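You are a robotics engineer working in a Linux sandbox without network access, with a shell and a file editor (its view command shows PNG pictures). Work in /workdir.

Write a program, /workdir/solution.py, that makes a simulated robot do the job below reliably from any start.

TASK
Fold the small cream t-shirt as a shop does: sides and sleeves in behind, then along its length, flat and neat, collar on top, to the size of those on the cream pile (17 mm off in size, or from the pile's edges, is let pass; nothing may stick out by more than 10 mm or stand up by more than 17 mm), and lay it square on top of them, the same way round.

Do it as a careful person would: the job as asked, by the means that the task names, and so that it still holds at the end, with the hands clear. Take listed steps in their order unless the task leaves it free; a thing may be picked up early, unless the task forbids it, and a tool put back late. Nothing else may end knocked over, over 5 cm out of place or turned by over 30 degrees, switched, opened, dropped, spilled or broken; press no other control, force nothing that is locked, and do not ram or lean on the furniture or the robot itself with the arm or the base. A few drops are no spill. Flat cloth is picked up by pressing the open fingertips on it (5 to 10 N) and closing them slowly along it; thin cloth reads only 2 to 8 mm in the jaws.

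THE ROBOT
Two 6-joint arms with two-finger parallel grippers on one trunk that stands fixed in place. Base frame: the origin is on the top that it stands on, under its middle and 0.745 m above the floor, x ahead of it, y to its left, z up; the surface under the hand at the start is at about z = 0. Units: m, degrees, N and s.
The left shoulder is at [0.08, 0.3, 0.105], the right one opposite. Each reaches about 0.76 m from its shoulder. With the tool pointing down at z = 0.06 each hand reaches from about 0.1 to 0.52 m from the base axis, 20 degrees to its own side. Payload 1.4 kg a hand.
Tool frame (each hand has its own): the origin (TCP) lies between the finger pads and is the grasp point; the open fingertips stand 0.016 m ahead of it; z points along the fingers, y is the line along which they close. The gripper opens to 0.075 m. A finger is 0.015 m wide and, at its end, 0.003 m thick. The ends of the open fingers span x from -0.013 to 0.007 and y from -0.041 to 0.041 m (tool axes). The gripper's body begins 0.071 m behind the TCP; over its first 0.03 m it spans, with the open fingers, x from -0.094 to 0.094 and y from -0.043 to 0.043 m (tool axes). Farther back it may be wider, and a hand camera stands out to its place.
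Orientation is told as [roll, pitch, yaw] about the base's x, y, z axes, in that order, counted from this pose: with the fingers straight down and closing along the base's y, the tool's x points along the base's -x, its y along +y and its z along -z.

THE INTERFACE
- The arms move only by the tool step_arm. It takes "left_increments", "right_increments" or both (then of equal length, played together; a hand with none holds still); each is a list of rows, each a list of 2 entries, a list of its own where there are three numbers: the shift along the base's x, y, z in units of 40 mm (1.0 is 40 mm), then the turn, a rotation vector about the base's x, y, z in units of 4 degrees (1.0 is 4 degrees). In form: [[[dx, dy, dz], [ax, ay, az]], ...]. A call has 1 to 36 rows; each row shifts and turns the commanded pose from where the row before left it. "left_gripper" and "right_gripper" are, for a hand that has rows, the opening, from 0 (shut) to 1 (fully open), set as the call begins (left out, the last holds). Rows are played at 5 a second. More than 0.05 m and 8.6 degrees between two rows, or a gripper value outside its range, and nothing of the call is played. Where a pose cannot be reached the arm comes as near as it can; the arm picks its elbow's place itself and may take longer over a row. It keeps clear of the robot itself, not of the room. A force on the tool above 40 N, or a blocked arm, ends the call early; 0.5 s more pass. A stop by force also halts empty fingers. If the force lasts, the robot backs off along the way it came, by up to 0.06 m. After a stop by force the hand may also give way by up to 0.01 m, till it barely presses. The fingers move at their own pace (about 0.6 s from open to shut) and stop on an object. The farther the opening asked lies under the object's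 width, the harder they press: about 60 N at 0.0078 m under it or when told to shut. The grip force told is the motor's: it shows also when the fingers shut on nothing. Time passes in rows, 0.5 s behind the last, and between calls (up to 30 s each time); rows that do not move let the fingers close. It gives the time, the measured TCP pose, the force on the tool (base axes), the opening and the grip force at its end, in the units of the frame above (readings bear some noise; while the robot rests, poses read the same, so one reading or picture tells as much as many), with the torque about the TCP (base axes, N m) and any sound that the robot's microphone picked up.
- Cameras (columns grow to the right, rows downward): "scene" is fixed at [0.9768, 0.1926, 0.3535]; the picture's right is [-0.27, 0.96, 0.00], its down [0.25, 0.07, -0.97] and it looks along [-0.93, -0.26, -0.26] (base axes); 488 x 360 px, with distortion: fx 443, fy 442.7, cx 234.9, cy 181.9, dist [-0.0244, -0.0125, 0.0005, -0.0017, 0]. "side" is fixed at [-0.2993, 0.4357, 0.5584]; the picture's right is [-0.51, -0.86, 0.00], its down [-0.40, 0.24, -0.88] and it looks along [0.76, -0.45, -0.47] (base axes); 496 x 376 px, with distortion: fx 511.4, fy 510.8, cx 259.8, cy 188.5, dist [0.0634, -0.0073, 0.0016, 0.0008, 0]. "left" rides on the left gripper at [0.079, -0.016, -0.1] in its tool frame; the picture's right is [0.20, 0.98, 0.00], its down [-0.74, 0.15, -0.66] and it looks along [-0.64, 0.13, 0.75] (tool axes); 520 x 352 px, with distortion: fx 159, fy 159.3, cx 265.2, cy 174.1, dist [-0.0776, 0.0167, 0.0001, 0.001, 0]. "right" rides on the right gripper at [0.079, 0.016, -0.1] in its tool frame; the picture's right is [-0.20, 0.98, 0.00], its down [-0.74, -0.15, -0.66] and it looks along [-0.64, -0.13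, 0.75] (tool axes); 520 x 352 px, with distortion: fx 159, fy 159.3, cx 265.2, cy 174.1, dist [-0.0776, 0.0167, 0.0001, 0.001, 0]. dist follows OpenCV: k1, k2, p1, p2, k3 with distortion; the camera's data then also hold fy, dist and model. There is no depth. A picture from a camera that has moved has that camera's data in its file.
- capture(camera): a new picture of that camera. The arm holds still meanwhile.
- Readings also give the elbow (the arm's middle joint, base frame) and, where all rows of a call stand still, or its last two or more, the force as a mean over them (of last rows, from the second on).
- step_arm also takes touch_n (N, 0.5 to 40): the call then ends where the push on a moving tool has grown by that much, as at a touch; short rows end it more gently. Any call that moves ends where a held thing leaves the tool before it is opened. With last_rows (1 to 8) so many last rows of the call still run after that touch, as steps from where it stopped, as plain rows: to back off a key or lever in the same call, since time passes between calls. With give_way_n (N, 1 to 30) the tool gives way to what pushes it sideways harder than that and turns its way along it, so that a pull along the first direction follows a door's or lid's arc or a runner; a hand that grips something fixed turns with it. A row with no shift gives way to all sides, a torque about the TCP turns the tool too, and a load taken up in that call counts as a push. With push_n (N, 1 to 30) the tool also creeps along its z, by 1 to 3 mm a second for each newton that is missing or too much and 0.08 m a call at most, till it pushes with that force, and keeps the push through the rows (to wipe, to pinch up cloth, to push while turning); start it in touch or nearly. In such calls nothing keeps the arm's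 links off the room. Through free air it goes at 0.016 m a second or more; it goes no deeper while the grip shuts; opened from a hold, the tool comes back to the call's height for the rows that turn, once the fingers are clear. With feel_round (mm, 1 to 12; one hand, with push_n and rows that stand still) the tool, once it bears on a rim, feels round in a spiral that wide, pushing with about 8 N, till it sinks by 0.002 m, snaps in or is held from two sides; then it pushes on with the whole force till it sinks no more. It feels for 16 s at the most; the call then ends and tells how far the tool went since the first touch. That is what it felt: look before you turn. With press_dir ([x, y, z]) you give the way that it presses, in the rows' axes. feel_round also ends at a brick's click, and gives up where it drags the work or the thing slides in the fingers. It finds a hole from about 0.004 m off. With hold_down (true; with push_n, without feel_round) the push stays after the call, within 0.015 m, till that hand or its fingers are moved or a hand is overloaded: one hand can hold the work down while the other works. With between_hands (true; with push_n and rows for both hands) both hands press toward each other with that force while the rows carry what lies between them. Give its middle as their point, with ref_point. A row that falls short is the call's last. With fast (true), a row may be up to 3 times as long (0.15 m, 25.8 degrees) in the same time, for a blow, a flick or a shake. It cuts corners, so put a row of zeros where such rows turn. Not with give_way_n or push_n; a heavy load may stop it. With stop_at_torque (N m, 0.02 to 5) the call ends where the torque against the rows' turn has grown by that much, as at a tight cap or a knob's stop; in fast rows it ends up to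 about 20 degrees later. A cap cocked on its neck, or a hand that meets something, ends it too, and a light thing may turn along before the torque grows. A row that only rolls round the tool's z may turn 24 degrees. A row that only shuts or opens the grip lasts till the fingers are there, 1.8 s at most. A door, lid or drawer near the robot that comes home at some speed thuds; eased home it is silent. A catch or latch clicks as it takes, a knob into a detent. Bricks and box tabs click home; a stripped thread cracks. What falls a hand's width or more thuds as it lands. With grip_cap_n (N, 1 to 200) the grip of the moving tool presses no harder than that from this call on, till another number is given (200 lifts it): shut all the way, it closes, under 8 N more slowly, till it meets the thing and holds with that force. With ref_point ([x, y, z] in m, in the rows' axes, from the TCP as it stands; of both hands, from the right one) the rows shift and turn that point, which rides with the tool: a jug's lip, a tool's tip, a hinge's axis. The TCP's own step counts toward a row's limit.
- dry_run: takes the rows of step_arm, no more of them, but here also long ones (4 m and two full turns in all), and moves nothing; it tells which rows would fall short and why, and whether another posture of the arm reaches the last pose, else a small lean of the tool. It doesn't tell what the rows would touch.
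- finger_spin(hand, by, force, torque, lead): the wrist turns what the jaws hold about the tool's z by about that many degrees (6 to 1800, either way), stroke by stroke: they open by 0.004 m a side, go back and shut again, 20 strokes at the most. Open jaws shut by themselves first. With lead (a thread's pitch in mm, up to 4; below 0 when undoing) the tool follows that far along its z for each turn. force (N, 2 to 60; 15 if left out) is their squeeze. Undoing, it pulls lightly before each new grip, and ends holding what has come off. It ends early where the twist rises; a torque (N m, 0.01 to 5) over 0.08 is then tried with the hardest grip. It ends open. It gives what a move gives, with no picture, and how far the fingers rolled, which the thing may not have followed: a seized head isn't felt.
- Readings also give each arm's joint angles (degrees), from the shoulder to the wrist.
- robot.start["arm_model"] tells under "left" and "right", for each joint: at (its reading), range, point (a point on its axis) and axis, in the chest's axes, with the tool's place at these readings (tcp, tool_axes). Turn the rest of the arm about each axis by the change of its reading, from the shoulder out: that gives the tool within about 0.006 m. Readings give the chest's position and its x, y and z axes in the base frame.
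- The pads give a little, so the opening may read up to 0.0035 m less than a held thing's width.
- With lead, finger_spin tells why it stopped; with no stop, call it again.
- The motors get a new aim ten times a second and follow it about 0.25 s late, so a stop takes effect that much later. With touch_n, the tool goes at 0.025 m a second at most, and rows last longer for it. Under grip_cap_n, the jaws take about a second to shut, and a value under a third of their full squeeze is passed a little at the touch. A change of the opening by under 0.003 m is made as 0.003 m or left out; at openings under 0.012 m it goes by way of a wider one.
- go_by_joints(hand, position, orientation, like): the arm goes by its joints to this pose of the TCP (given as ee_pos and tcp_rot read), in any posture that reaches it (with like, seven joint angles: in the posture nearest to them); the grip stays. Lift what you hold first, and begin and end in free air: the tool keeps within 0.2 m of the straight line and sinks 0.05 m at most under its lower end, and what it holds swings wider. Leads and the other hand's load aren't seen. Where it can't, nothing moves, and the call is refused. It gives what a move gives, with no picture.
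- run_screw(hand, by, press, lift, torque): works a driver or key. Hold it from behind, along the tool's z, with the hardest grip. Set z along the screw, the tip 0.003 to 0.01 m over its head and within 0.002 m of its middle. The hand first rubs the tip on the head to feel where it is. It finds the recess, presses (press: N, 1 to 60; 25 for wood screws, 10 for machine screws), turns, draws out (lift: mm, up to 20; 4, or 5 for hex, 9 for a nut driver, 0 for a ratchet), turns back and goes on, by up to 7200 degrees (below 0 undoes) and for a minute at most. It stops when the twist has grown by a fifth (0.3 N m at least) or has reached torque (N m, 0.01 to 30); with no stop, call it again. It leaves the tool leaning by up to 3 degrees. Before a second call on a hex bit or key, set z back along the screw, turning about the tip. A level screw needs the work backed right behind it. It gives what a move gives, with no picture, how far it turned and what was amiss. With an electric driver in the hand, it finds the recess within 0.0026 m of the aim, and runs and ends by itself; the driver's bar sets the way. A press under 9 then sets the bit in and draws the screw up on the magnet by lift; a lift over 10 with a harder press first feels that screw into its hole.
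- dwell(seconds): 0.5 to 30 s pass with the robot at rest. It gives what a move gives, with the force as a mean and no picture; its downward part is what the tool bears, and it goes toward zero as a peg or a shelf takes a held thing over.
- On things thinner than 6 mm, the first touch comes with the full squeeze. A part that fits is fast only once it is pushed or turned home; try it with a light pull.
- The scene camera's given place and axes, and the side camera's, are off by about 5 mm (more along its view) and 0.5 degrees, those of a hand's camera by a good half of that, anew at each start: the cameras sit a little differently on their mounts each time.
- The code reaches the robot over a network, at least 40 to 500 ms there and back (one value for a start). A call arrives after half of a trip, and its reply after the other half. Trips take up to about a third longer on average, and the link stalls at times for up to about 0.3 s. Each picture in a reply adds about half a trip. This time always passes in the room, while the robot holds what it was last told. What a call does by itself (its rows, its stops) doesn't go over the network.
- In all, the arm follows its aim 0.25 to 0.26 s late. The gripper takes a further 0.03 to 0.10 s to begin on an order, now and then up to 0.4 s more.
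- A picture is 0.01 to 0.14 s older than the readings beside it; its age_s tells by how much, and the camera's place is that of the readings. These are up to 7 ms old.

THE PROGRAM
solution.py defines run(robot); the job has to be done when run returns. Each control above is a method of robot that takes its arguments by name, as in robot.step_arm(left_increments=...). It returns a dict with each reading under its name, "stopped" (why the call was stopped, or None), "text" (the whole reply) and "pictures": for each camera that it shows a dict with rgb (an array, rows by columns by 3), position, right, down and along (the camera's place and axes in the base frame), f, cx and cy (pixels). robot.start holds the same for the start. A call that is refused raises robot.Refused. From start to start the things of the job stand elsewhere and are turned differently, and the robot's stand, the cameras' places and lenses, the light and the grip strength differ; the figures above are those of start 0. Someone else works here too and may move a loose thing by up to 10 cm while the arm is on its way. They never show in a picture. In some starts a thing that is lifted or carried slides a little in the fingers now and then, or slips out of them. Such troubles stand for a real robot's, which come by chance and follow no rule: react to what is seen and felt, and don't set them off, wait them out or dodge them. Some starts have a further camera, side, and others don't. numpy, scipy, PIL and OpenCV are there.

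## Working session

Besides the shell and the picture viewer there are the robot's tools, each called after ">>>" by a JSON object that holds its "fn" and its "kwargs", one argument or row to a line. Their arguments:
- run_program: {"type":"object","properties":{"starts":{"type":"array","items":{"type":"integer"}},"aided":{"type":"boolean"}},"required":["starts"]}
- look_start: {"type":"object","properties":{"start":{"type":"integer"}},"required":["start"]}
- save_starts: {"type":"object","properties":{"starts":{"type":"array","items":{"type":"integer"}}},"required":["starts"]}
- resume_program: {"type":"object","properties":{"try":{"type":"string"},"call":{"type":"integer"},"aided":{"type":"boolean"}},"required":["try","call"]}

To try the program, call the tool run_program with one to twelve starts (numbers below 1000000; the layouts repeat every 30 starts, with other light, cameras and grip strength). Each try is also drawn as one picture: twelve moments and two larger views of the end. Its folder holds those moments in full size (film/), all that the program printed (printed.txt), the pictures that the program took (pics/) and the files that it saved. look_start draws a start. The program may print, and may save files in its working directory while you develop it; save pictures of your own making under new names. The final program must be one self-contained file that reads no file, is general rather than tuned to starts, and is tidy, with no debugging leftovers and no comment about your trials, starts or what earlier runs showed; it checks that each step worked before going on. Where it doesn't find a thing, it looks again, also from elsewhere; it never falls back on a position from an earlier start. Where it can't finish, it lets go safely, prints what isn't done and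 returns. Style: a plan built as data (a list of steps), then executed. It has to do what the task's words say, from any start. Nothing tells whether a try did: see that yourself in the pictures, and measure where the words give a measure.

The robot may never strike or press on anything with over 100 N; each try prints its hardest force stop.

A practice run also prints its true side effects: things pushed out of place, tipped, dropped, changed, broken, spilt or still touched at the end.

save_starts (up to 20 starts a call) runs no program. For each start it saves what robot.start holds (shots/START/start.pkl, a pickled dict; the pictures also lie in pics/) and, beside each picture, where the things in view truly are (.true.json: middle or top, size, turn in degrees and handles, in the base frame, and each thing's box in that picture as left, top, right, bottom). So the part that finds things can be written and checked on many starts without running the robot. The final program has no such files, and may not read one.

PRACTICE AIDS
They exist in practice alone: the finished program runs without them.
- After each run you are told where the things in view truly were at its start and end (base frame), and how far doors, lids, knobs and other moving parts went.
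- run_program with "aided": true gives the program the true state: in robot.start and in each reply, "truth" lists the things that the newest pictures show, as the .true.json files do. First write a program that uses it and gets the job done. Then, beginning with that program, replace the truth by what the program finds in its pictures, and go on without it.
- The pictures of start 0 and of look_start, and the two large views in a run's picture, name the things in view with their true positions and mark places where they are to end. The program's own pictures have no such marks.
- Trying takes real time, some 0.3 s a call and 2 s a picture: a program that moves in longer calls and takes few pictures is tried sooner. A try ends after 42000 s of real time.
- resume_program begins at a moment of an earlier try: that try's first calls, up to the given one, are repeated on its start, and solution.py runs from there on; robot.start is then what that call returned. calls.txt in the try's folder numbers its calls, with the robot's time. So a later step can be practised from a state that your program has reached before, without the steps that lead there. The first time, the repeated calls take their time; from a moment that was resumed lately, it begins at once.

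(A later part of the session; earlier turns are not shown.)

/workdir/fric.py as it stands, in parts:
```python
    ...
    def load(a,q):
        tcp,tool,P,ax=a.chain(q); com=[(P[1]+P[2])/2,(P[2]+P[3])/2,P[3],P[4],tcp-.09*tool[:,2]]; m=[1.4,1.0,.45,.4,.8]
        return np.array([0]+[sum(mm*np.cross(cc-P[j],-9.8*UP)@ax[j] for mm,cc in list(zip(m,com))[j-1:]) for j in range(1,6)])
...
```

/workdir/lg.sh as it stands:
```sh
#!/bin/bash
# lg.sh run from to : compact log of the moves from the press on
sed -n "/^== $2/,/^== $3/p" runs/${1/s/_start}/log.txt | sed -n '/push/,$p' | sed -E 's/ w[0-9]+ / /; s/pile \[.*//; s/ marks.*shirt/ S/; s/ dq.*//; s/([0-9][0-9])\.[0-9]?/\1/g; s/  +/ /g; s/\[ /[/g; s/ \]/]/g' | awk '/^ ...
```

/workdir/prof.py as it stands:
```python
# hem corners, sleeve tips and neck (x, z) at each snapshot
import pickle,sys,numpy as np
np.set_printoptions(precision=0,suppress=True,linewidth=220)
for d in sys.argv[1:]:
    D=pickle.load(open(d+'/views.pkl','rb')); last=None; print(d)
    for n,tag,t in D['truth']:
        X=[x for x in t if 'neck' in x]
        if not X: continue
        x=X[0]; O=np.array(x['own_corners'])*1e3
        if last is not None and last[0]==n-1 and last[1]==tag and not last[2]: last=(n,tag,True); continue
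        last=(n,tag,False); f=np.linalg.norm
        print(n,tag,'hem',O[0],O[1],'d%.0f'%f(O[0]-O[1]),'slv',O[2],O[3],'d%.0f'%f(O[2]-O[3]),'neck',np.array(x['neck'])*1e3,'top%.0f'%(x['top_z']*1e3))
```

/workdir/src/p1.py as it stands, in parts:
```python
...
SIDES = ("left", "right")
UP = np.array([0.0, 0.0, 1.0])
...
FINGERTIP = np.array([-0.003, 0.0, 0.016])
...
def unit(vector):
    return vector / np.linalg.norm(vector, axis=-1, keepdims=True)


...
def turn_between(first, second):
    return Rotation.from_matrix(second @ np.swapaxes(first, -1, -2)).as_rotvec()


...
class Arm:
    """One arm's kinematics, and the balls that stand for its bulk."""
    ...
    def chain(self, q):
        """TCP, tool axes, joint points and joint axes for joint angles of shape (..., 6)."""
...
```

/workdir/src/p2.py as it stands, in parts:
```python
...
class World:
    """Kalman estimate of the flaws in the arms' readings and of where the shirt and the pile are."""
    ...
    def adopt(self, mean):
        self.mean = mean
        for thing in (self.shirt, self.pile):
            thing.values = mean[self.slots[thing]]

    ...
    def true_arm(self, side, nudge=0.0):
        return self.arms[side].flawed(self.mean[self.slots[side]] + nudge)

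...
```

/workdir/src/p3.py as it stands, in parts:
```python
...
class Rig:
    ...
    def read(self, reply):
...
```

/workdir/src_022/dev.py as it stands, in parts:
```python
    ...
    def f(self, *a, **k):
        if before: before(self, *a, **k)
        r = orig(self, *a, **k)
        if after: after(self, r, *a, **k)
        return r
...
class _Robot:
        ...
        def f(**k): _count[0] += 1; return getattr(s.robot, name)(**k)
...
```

View /workdir/v/a.jpg

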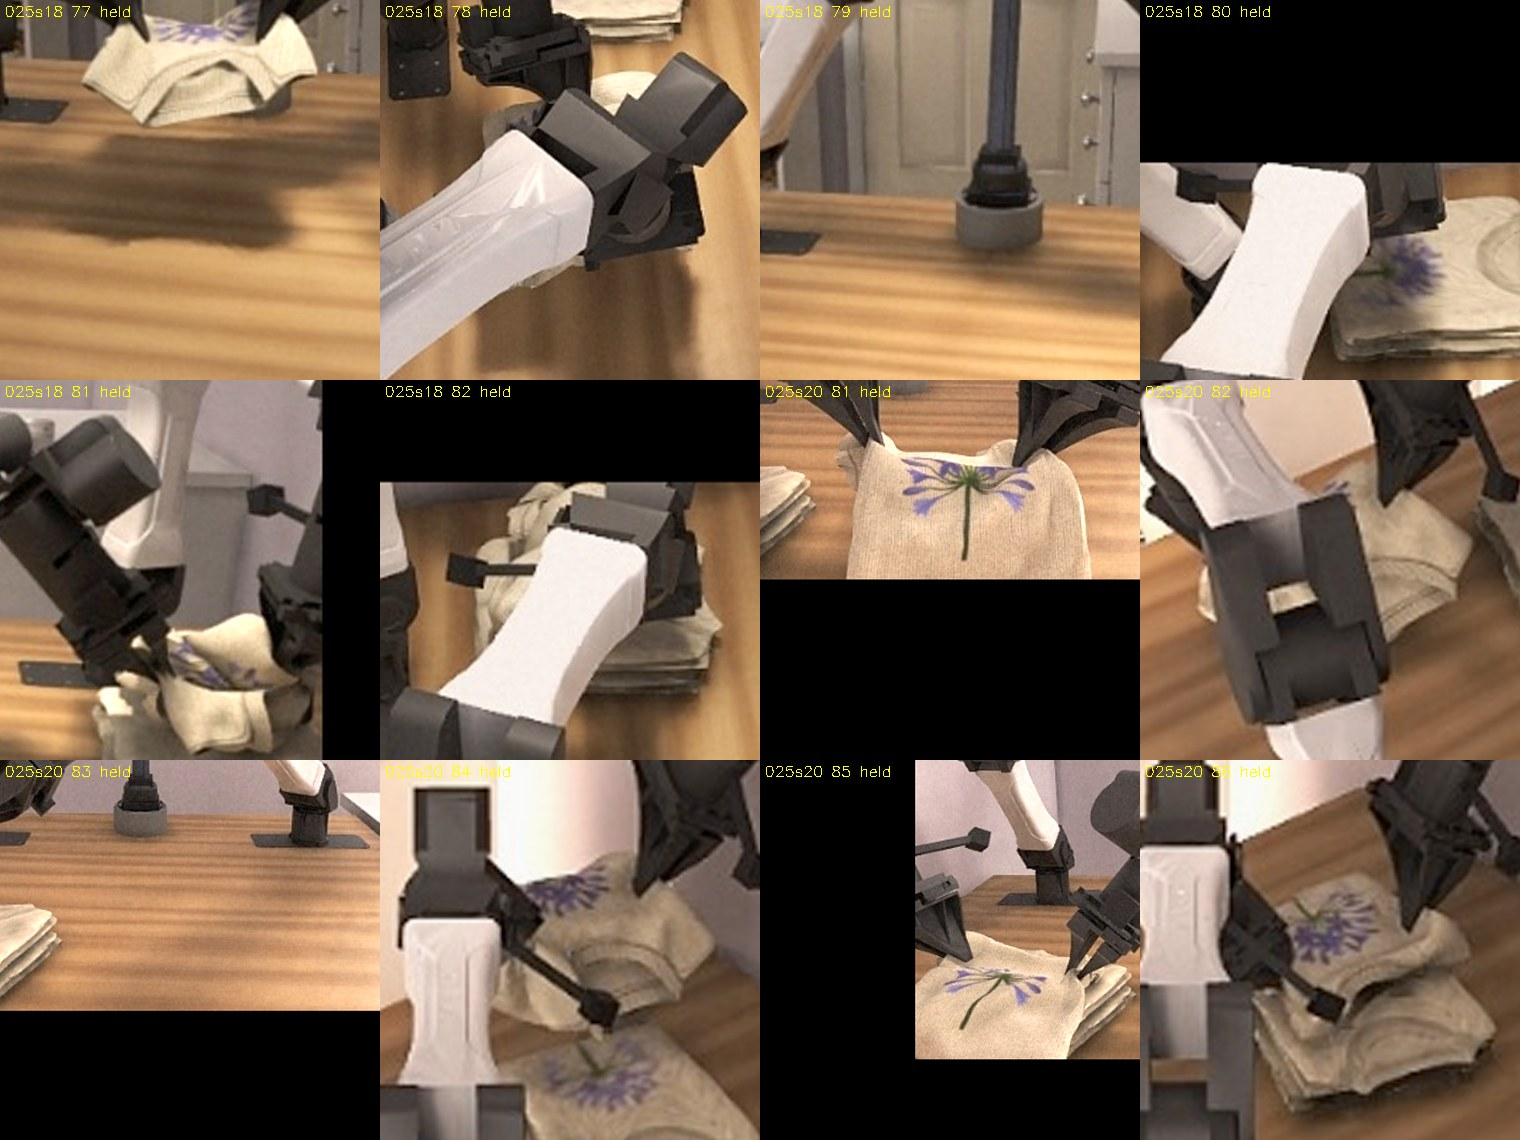

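```bash
cd /workdir && export OMP_NUM_THREADS=1 OPENBLAS_NUM_THREADS=1 && for s in 12 20 9; do ./lg.sh 025s$s 3 4 130 | head -9; python prof.py runs/025_start$s | sed -n '4,5p'; done; python - <<'EOF'
import pickle,numpy as np
np.set_printoptions(precision=0,suppress=True,linewidth=200)
D=pickle.load(open('/workdir/runs/025_start18/views.pkl','rb'))
for c in D['calls'][-8:-3]: print(np.degrees(c['q1']).ravel())
EOF
python crop.py v/a.jpg 4 380 025s12:held:0 025s12:held:1 025s20:held:0 025s20:held:1 025s9:held:0 025s9:held:1
```

```text
t114 n8 push=7.0 tips [456 61 12] [457 -57 7.6] gap [42 41] Fz 4.3 5.0 
 fit37 l [85] tip own [57 330] z11 S [126 3.1 0.2] [-12 4.1 5. 9.7 91 86 -5.1 87 92 -0.7 7.2] 
 fit38 r [79] tip own [-60 331] z7.9 S [126 3. 0.3] [-12 3.3 8.3 9.8 91 86 -5. 87 92 -0.6 7.4] 
t122 n6 push=7.0 open=0.0 tips [460 56 11] [461 -52 7.7] gap [5.2 4.1] Fz 7.2 8.1 
t123 n3 tips [458 57 14] [459 -52 9.4] gap [5.2 4.] Fz 0.6 1.0 
t126 n9 tips [390 65 92] [384 -59 98] gap [5.2 3.9] Fz 0.3 -1.5  miss [0.5 3.9 -12] [-4.9 -4.1 -7.4]
t130 n11 tips [486 60 31] [486 -58 30] gap [5.2 3.9] Fz -0.6 0.0  miss [-4.2 -0.4 7.1] [-2.6 -2.7 5.]
t137 n3 open=0.028 tips [486 60 32] [487 -58 31] gap [28 27] Fz -0.2 -0.4 
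39 held hem [ 424. -124.    2.] [419.  58.   2.] d182 slv [222. -38.   6.] [234.  71.   1.] d110 neck [154.  14.   2.] top111
41 held hem [ 425. -141.   10.] [433.  60.   1.] d201 slv [247. -40.   5.] [257.  70.   1.] d111 neck [178.  11.   2.] top45

t112 n8 push=7.0 tips [443 105 10] [454 -19 7.] gap [41 41] Fz 5.8 6.7 
 fit39 l [100] tip own [60 333] z10 S [117 10 6.1] [-11 10 34 9.2 91 91 -2.7 83 96 0.7 7.9] 
 fit40 r [55] tip own [-64 330] z7.4 S [118 10 6.1] [-11 10 37 9.2 91 91 -2.6 83 95 1.2 7.9] 
t120 n6 push=7.0 open=0.0 tips [446 101 10] [454 -17 7.] gap [5.2 4.7] Fz 7.7 8.0 
t121 n3 tips [445 102 11] [453 -17 10] gap [5. 4.3] Fz 1.9 -1.5 
t124 n9 tips [368 104 91] [383 -26 88] gap [5. 2.9] Fz -1.4 0.0  miss [-6.2 5.3 -9.8] [-2.1 0.4 -14]
t128 n11 tips [470 110 26] [483 -18 33] gap [5. 2.9] Fz -0.9 0.8  miss [-3.1 2. 5.5] [-2.3 -0.3 10]
t130 n3 open=0.028 tips [472 110 26] [485 -18 33] gap [28 27] Fz 0.2 -0.8 
41 held hem [438. -32.   2.] [398. 121.   2.] d158 slv [207.  10.   5.] [216.  95.   1.] d86 neck [138.  22.   2.] top100
43 held hem [447. -49.   2.] [403. 119.   2.] d174 slv [231.  13.   5.] [240.  99.   1.] d87 neck [162.  26.   2.] top44

t90 n8 push=7.0 tips [325 31 8.6] [307 -73 14] gap [42 41] Fz 6.3 7.6 
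 fit37 l [86] tip own [-50 327] z9.1 S [642 -67 171] [-10 -6.3 35 7.6 98 84 -1.1 83 90 -5.4 6.4] 
 fit38 r [81] tip own [56 330] z14 S [642 -67 171] [-10 -5.3 37 7.4 99 83 -1. 83 90 -5.5 6.2] 
t97 n6 push=7.0 open=0.0 tips [327 26 8.5] [312 -67 13] gap [6.2 7.3] Fz 7.8 8.4 
t98 n3 tips [326 28 10] [307 -71 15] gap [6.2 7.3] Fz 2.3 1.1 
t100 n9 tips [384 30 83] [368 -92 103] gap [6.2 7.] Fz -1.2 -1.8  miss [-10 11 -17] [-6.7 -5.5 -1.2]
t104 n11 tips [299 38 23] [276 -73 28] gap [6. 7.] Fz 1.2 -0.2  miss [3.2 1.7 2.5] [0.1 -3.8 3.1]
t105 n3 open=0.028 tips [299 38 23] [276 -73 28] gap [28 28] Fz 0.1 0.8 
39 held hem [349.  11.   2.] [370. -75.   9.] d89 slv [569. -32.   6.] [ 537. -134.    1.] d107 neck [636. -76.   2.] top108
41 held hem [353.  15.   1.] [350. -83.   5.] d98 slv [541. -29.   6.] [ 509. -131.    1.] d107 neck [609. -73.   2.] top34
[  54.    3.  123.   39.   76. -112.   42.   -1.  130.   29.   84.   35.]
[ 61. -20. 118.  48.  78. -92.  40. -13. 114.  56.  75.  39.]
[-32. -32. 111.  88.  83. -61.  73.  35.  61.  34.  85.  75.]
[-23.   0. 110.  73.  88. -24.  65.  54.  46.  37.  77.  67.]
[-23.   6. 108.  70.  88. -24.  64.  54.  47.  36.  77.  68.]
```

View /workdir/v/a.jpg

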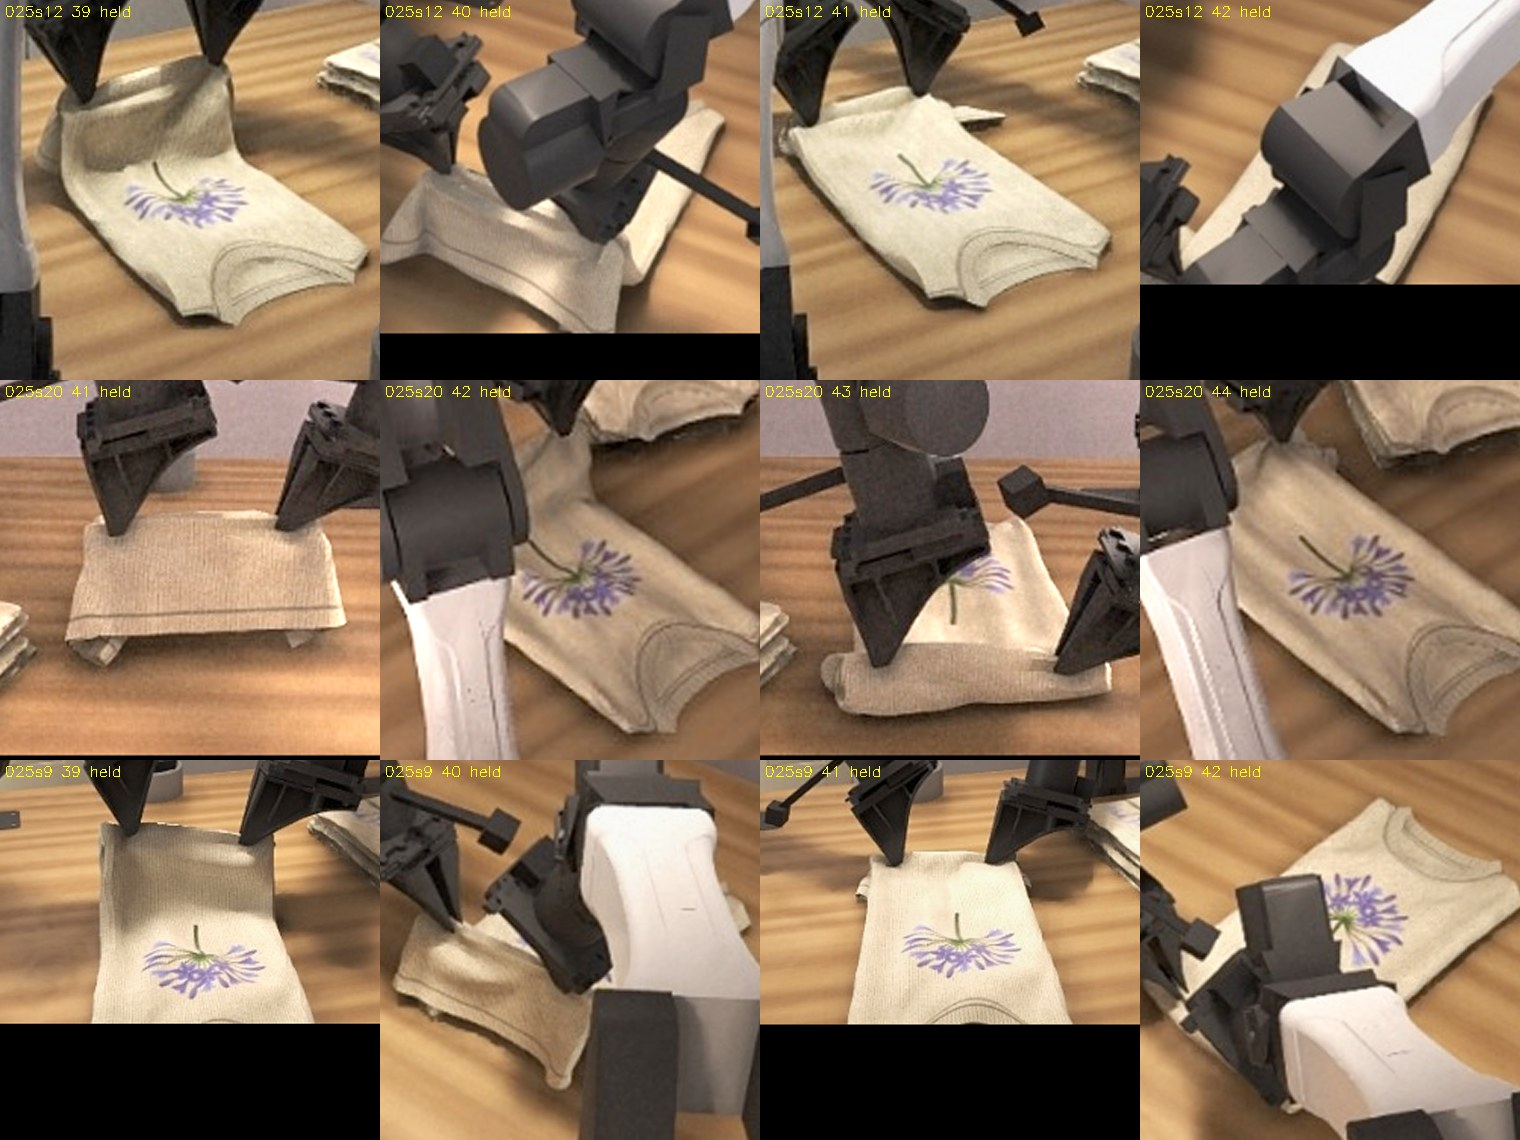

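```bash
cd /workdir && export OMP_NUM_THREADS=1 OPENBLAS_NUM_THREADS=1 && cat > t14.py <<'EOF'
import pickle,sys,numpy as np
exec(''.join(open('/workdir/src/%s.py'%n).read() for n in ('p1','p2')),globals())
np.set_printoptions(precision=0,suppress=True,linewidth=200)
d='runs/'+sys.argv[1]; D=pickle.load(open(d+'/views.pkl','rb')); S=pickle.load(open(d+'/job7.pkl','rb')); W=World([Arm(D['start'],s) for s in SIDES]); W.adopt(S['mean']); A=[W.true_arm(s) for s in SIDES]
T0=None
for c in D['calls'][-7:-3]:
    P=np.concatenate([[c['q0']],c['path']]); P=np.concatenate([np.linspace(P[:-1],P[1:],2,axis=1,endpoint=False).reshape(-1,2,6),P[-1:]])
    for q in P:
        C=[a.chain(x) for a,x in zip(A,q)]; tp=np.array([c[0]+c[1]@FINGERTIP for c in C]); y=unit(tp[0]-tp[1]); x=unit(np.cross(y,UP)); F=np.array([x,y,np.cross(x,y)])
        T=[F@c[1] for c in C]; T0=T0 or T
        print(*tp*1e3,'span %.0f'%(np.linalg.norm(tp[0]-tp[1])*1e3),*[np.degrees(turn_between(a,b)) for a,b in zip(T0,T)])
    print()
EOF
python t14.py 025_start18; python prof.py runs/025_start18 | tail -6
```

```text
[243.  30.  17.] [247. -75.  18.] span 105 [0. 0. 0.] [0. 0. 0.]
[238.  30.  37.] [242. -76.  37.] span 106 [-4. -2.  2.] [ 1.  2. -0.]
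[232.  31.  57.] [235. -78.  57.] span 109 [-7. -4.  5.] [ 4.  5. -1.]
[229.  28.  99.] [230. -75.  99.] span 103 [-11.  -5.  12.] [ 6.  5. -0.]
[223.  30. 141.] [219. -77. 142.] span 107 [-15.  -5.  20.] [8. 6. 2.]

[214.  36. 146.] [217. -76. 139.] span 112 [-18.  -3.  14.] [ 5.  6. -1.]
[231. 126. 175.] [220.  13. 165.] span 114 [-20.  -3.  40.] [8. 7. 5.]
[211. 207. 188.] [195. 107. 185.] span 101 [-18.  -4.  63.] [17.  9. 10.]
[227. 309. 180.] [189. 200. 185.] span 116 [ -5.  -6. 115.] [26. 10. 20.]
[182. 393. 178.] [164. 287. 176.] span 107 [  2.   5. 149.] [30.  9. 11.]

[179. 378. 166.] [173. 286. 178.] span 93 [  6.   7. 142.] [38.  5.  3.]
[181. 388. 157.] [169. 287. 162.] span 101 [  6.  15. 154.] [32.  9.  8.]
[182. 397. 147.] [164. 288. 147.] span 110 [  8.  22. 165.] [27. 13. 12.]
[196. 398. 133.] [176. 289. 132.] span 111 [  8.  26. 169.] [25. 13. 12.]
[208. 398. 117.] [188. 288. 117.] span 112 [  9.  29. 173.] [24. 13. 11.]
[226. 399. 105.] [206. 288. 105.] span 112 [  9.  30. 174.] [23. 12. 11.]
[243. 398.  92.] [223. 288.  92.] span 112 [ 10.  30. 176.] [22. 12. 10.]
[259. 399.  82.] [239. 288.  82.] span 113 [  9.  31. 176.] [22. 11. 10.]
[275. 398.  72.] [255. 287.  72.] span 113 [  9.  31. 177.] [22. 11.  9.]

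[254. 385.  82.] [252. 298.  84.] span 88 [ 22.  33. 166.] [26.  8.  1.]
[269. 392.  72.] [258. 292.  73.] span 100 [ 20.  34. 171.] [24.  9.  5.]
[283. 398.  61.] [263. 287.  62.] span 113 [ 19.  33. 174.] [22. 10.  8.]

75 grip hem [301.  23.   5.] [270. -66.  11.] d94 slv [295.  27.  17.] [297. -68.  17.] d95 neck [360.  -4.   2.] top54
77 held hem [269.  32. 132.] [237. -65. 133.] d102 slv [262.  35. 144.] [264. -66. 136.] d101 neck [317.   2. 108.] top179
79 held hem [184. 405. 153.] [195. 300. 170.] d107 slv [184. 396. 171.] [220. 303. 176.] d100 neck [226. 375. 135.] top225
81 held hem [245. 412.  71.] [272. 312.  76.] d104 slv [258. 404.  89.] [296. 317.  80.] d95 neck [289. 389.  43.] top145
83 held hem [258. 417.  53.] [282. 310.  62.] d110 slv [277. 407.  69.] [307. 315.  63.] d97 neck [293. 386.  43.] top130
85 end hem [251. 409.  43.] [274. 288.  61.] d124 slv [289. 388.  57.] [300. 294.  62.] d95 neck [294. 365.  43.] top141
```

```bash
cd /workdir && export OMP_NUM_THREADS=1 OPENBLAS_NUM_THREADS=1 && cat > hang3.py <<'EOF'
import pickle,sys,numpy as np
np.set_printoptions(precision=0,suppress=True,linewidth=220)
for d in sys.argv[1:]:
    D=pickle.load(open(d+'/views.pkl','rb')); pl=max([x for x in D['start']['truth'] if 'folded' in x['name']],key=lambda x:x['centre'][2])
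    a=np.radians(pl['yaw']+270); al=np.array([np.cos(a),np.sin(a),0]); M=np.array([np.cross([0,0,1],al),al,[0,0,1]]); c=np.array(pl['centre'])*[1,1,0]; f=lambda p:np.round((np.array(p)-c)@M.T*1e3).astype(int)
    go=False; last=-9; print(d[5:]); s=lambda P:' '.join(','.join(map(str,p)) for p in P)
    for n,tag,t in D['truth']:
        X=[x for x in t if 'neck' in x]; go|=tag=='grip'
        if not go or not X or n==last+1 or tag=='grip': continue
        last=n; x=X[0]; C=f(x['corners']); C=C[np.argsort(C[:,1])]; C=np.vstack([C[:2][np.argsort(C[:2,0])],C[2:][np.argsort(C[2:,0])]])
        print('  ',n,'neck',s([f(x['neck'])]),'corn',s(C),'hem',s(f(x['own_corners'][:2])),'top %.0f'%(x['top_z']*1e3))
EOF
python hang3.py runs/025_start1 runs/025_start9 runs/025_start17 runs/025_start20
```

```text
025_start1
   77 neck 244,-40,112 corn 170,-24,147 351,-45,118 199,161,96 364,124,117 hem 233,6,128 305,-10,119 top 175
   79 neck -17,21,151 corn -93,45,190 91,14,148 -49,219,120 110,173,147 hem -28,64,166 45,47,159 top 213
   81 neck -19,-77,44 corn -94,-68,78 88,-76,55 -70,132,52 94,97,69 hem -36,-36,58 38,-47,60 top 107
   83 neck -18,-84,43 corn -93,-73,66 90,-85,46 -69,128,54 96,91,67 hem -35,-41,50 37,-55,50 top 95
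   85 neck -15,-92,43 corn -94,-74,49 92,-91,42 -69,129,53 97,94,66 hem -36,-42,49 38,-56,48 top 86
025_start9
   77 neck 269,12,102 corn 201,-5,142 366,44,116 151,173,109 319,207,95 hem 231,56,125 327,60,114 top 170
   79 neck -9,18,145 corn -88,38,194 94,22,152 -63,196,157 96,174,114 hem -37,69,163 59,47,154 top 214
   81 neck -19,-75,43 corn -103,-52,72 86,-71,49 -77,116,62 86,103,61 hem -46,-20,51 51,-47,50 top 103
   83 neck -20,-78,43 corn -100,-66,64 84,-78,47 -76,110,63 88,91,61 hem -44,-26,46 49,-52,48 top 94
   85 neck -17,-84,43 corn -110,-54,50 87,-80,43 -74,113,63 90,96,57 hem -46,-27,47 52,-55,48 top 91
025_start17
   79 neck 252,136,112 corn 198,91,150 315,199,120 76,243,130 214,337,114 hem 189,165,135 246,239,130 top 176
   81 neck 7,15,160 corn -85,20,193 92,41,167 -92,191,154 69,197,126 hem -37,67,180 49,104,173 top 223
   83 neck 1,-79,43 corn -94,-68,70 86,-61,64 -87,112,74 75,115,58 hem -44,-24,62 46,3,70 top 107
   85 neck 0,-85,43 corn -95,-73,60 86,-69,55 -89,103,62 78,107,59 hem -42,-30,56 46,-8,63 top 99
   87 neck 8,-89,43 corn -87,-76,44 88,-78,45 -90,109,65 79,115,51 hem -38,-30,59 54,1,61 top 91
025_start20
   81 neck 232,-82,66 corn 151,-44,104 317,-112,81 221,114,66 384,33,48 hem 168,-18,95 314,-68,94 top 147
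   83 neck -12,46,102 corn -103,43,156 62,19,124 -40,207,132 127,132,125 hem -88,66,151 53,58,150 top 213
   85 neck -11,-13,43 corn -106,-4,53 75,-48,52 -60,139,50 122,122,48 hem -97,22,53 56,-11,46 top 100
   87 neck -13,-25,43 corn -106,-11,47 73,-57,50 -62,125,59 119,110,60 hem -95,16,55 53,-21,45 top 90
   89 neck -11,-29,43 corn -105,-5,61 74,-66,51 -59,126,52 126,112,48 hem -94,10,52 58,-24,48 top 92
```

```bash
cd /workdir && export OMP_NUM_THREADS=1 OPENBLAS_NUM_THREADS=1 && python top.py v/b.jpg 3 500 025s1 025s9 025s17 && python - <<'EOF'
import cv2,numpy as np
d='/workdir/runs/025_start1/'
import glob
F=[f for f in sorted(glob.glob(d+'s0*_fit_*.jpg')) if int(f.split('/')[-1][1:4]) in (59,60,67,68)]
ims=[cv2.resize(cv2.imread(f),(750,508),interpolation=cv2.INTER_AREA) for f in F]
cv2.imwrite('/workdir/v/a.jpg',np.vstack([np.hstack(ims[:2]),np.hstack(ims[2:]),cv2.imread('/workdir/v/b.jpg')]),[1,88])
EOF
grep -E "fit(59|60|67|68)" runs/025_start1/log.txt | cut -c1-200
```

```text
   fit59 l [100.] tip own [-142.6   92.1] z135.9 marks 0 shirt [374.4  -5.  172. ] [-15.   -5.6  41.3  24.1 102.1  89.4  -8.7  86.4  93.1  -7.4  17.4] pile [368.  243.1 164.   -1.5]
   fit60 r [100.] tip own [168.   89.2] z135.4 marks 0 shirt [376.3  -9.  172.9] [-14.9  -8.3  38.8  24.1 106.3  90.6  -6.6  88.6  94.4  -5.5  17. ] pile [367.9 243.5 163.9  -1.5]
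   fit67 l [81.2] tip own [-59.5 100.4] z58.1 marks 0 shirt [374.4  -7.2 173.3] [-15.   -8.4  38.2  24.1 106.8  91.3  -5.5  88.4  95.1  -4.6  18. ] pile [369.1 245.  163.8  -0.6]
   fit68 r [93.3] tip own [ 71.6 105.2] z55.7 marks 0 shirt [376.3  -8.5 173.2] [-15.  -12.2  36.8  24.1 106.9  91.3  -5.4  88.4  95.7  -3.8  18.1] pile [368.5 245.4 163.8  -0. ]
```

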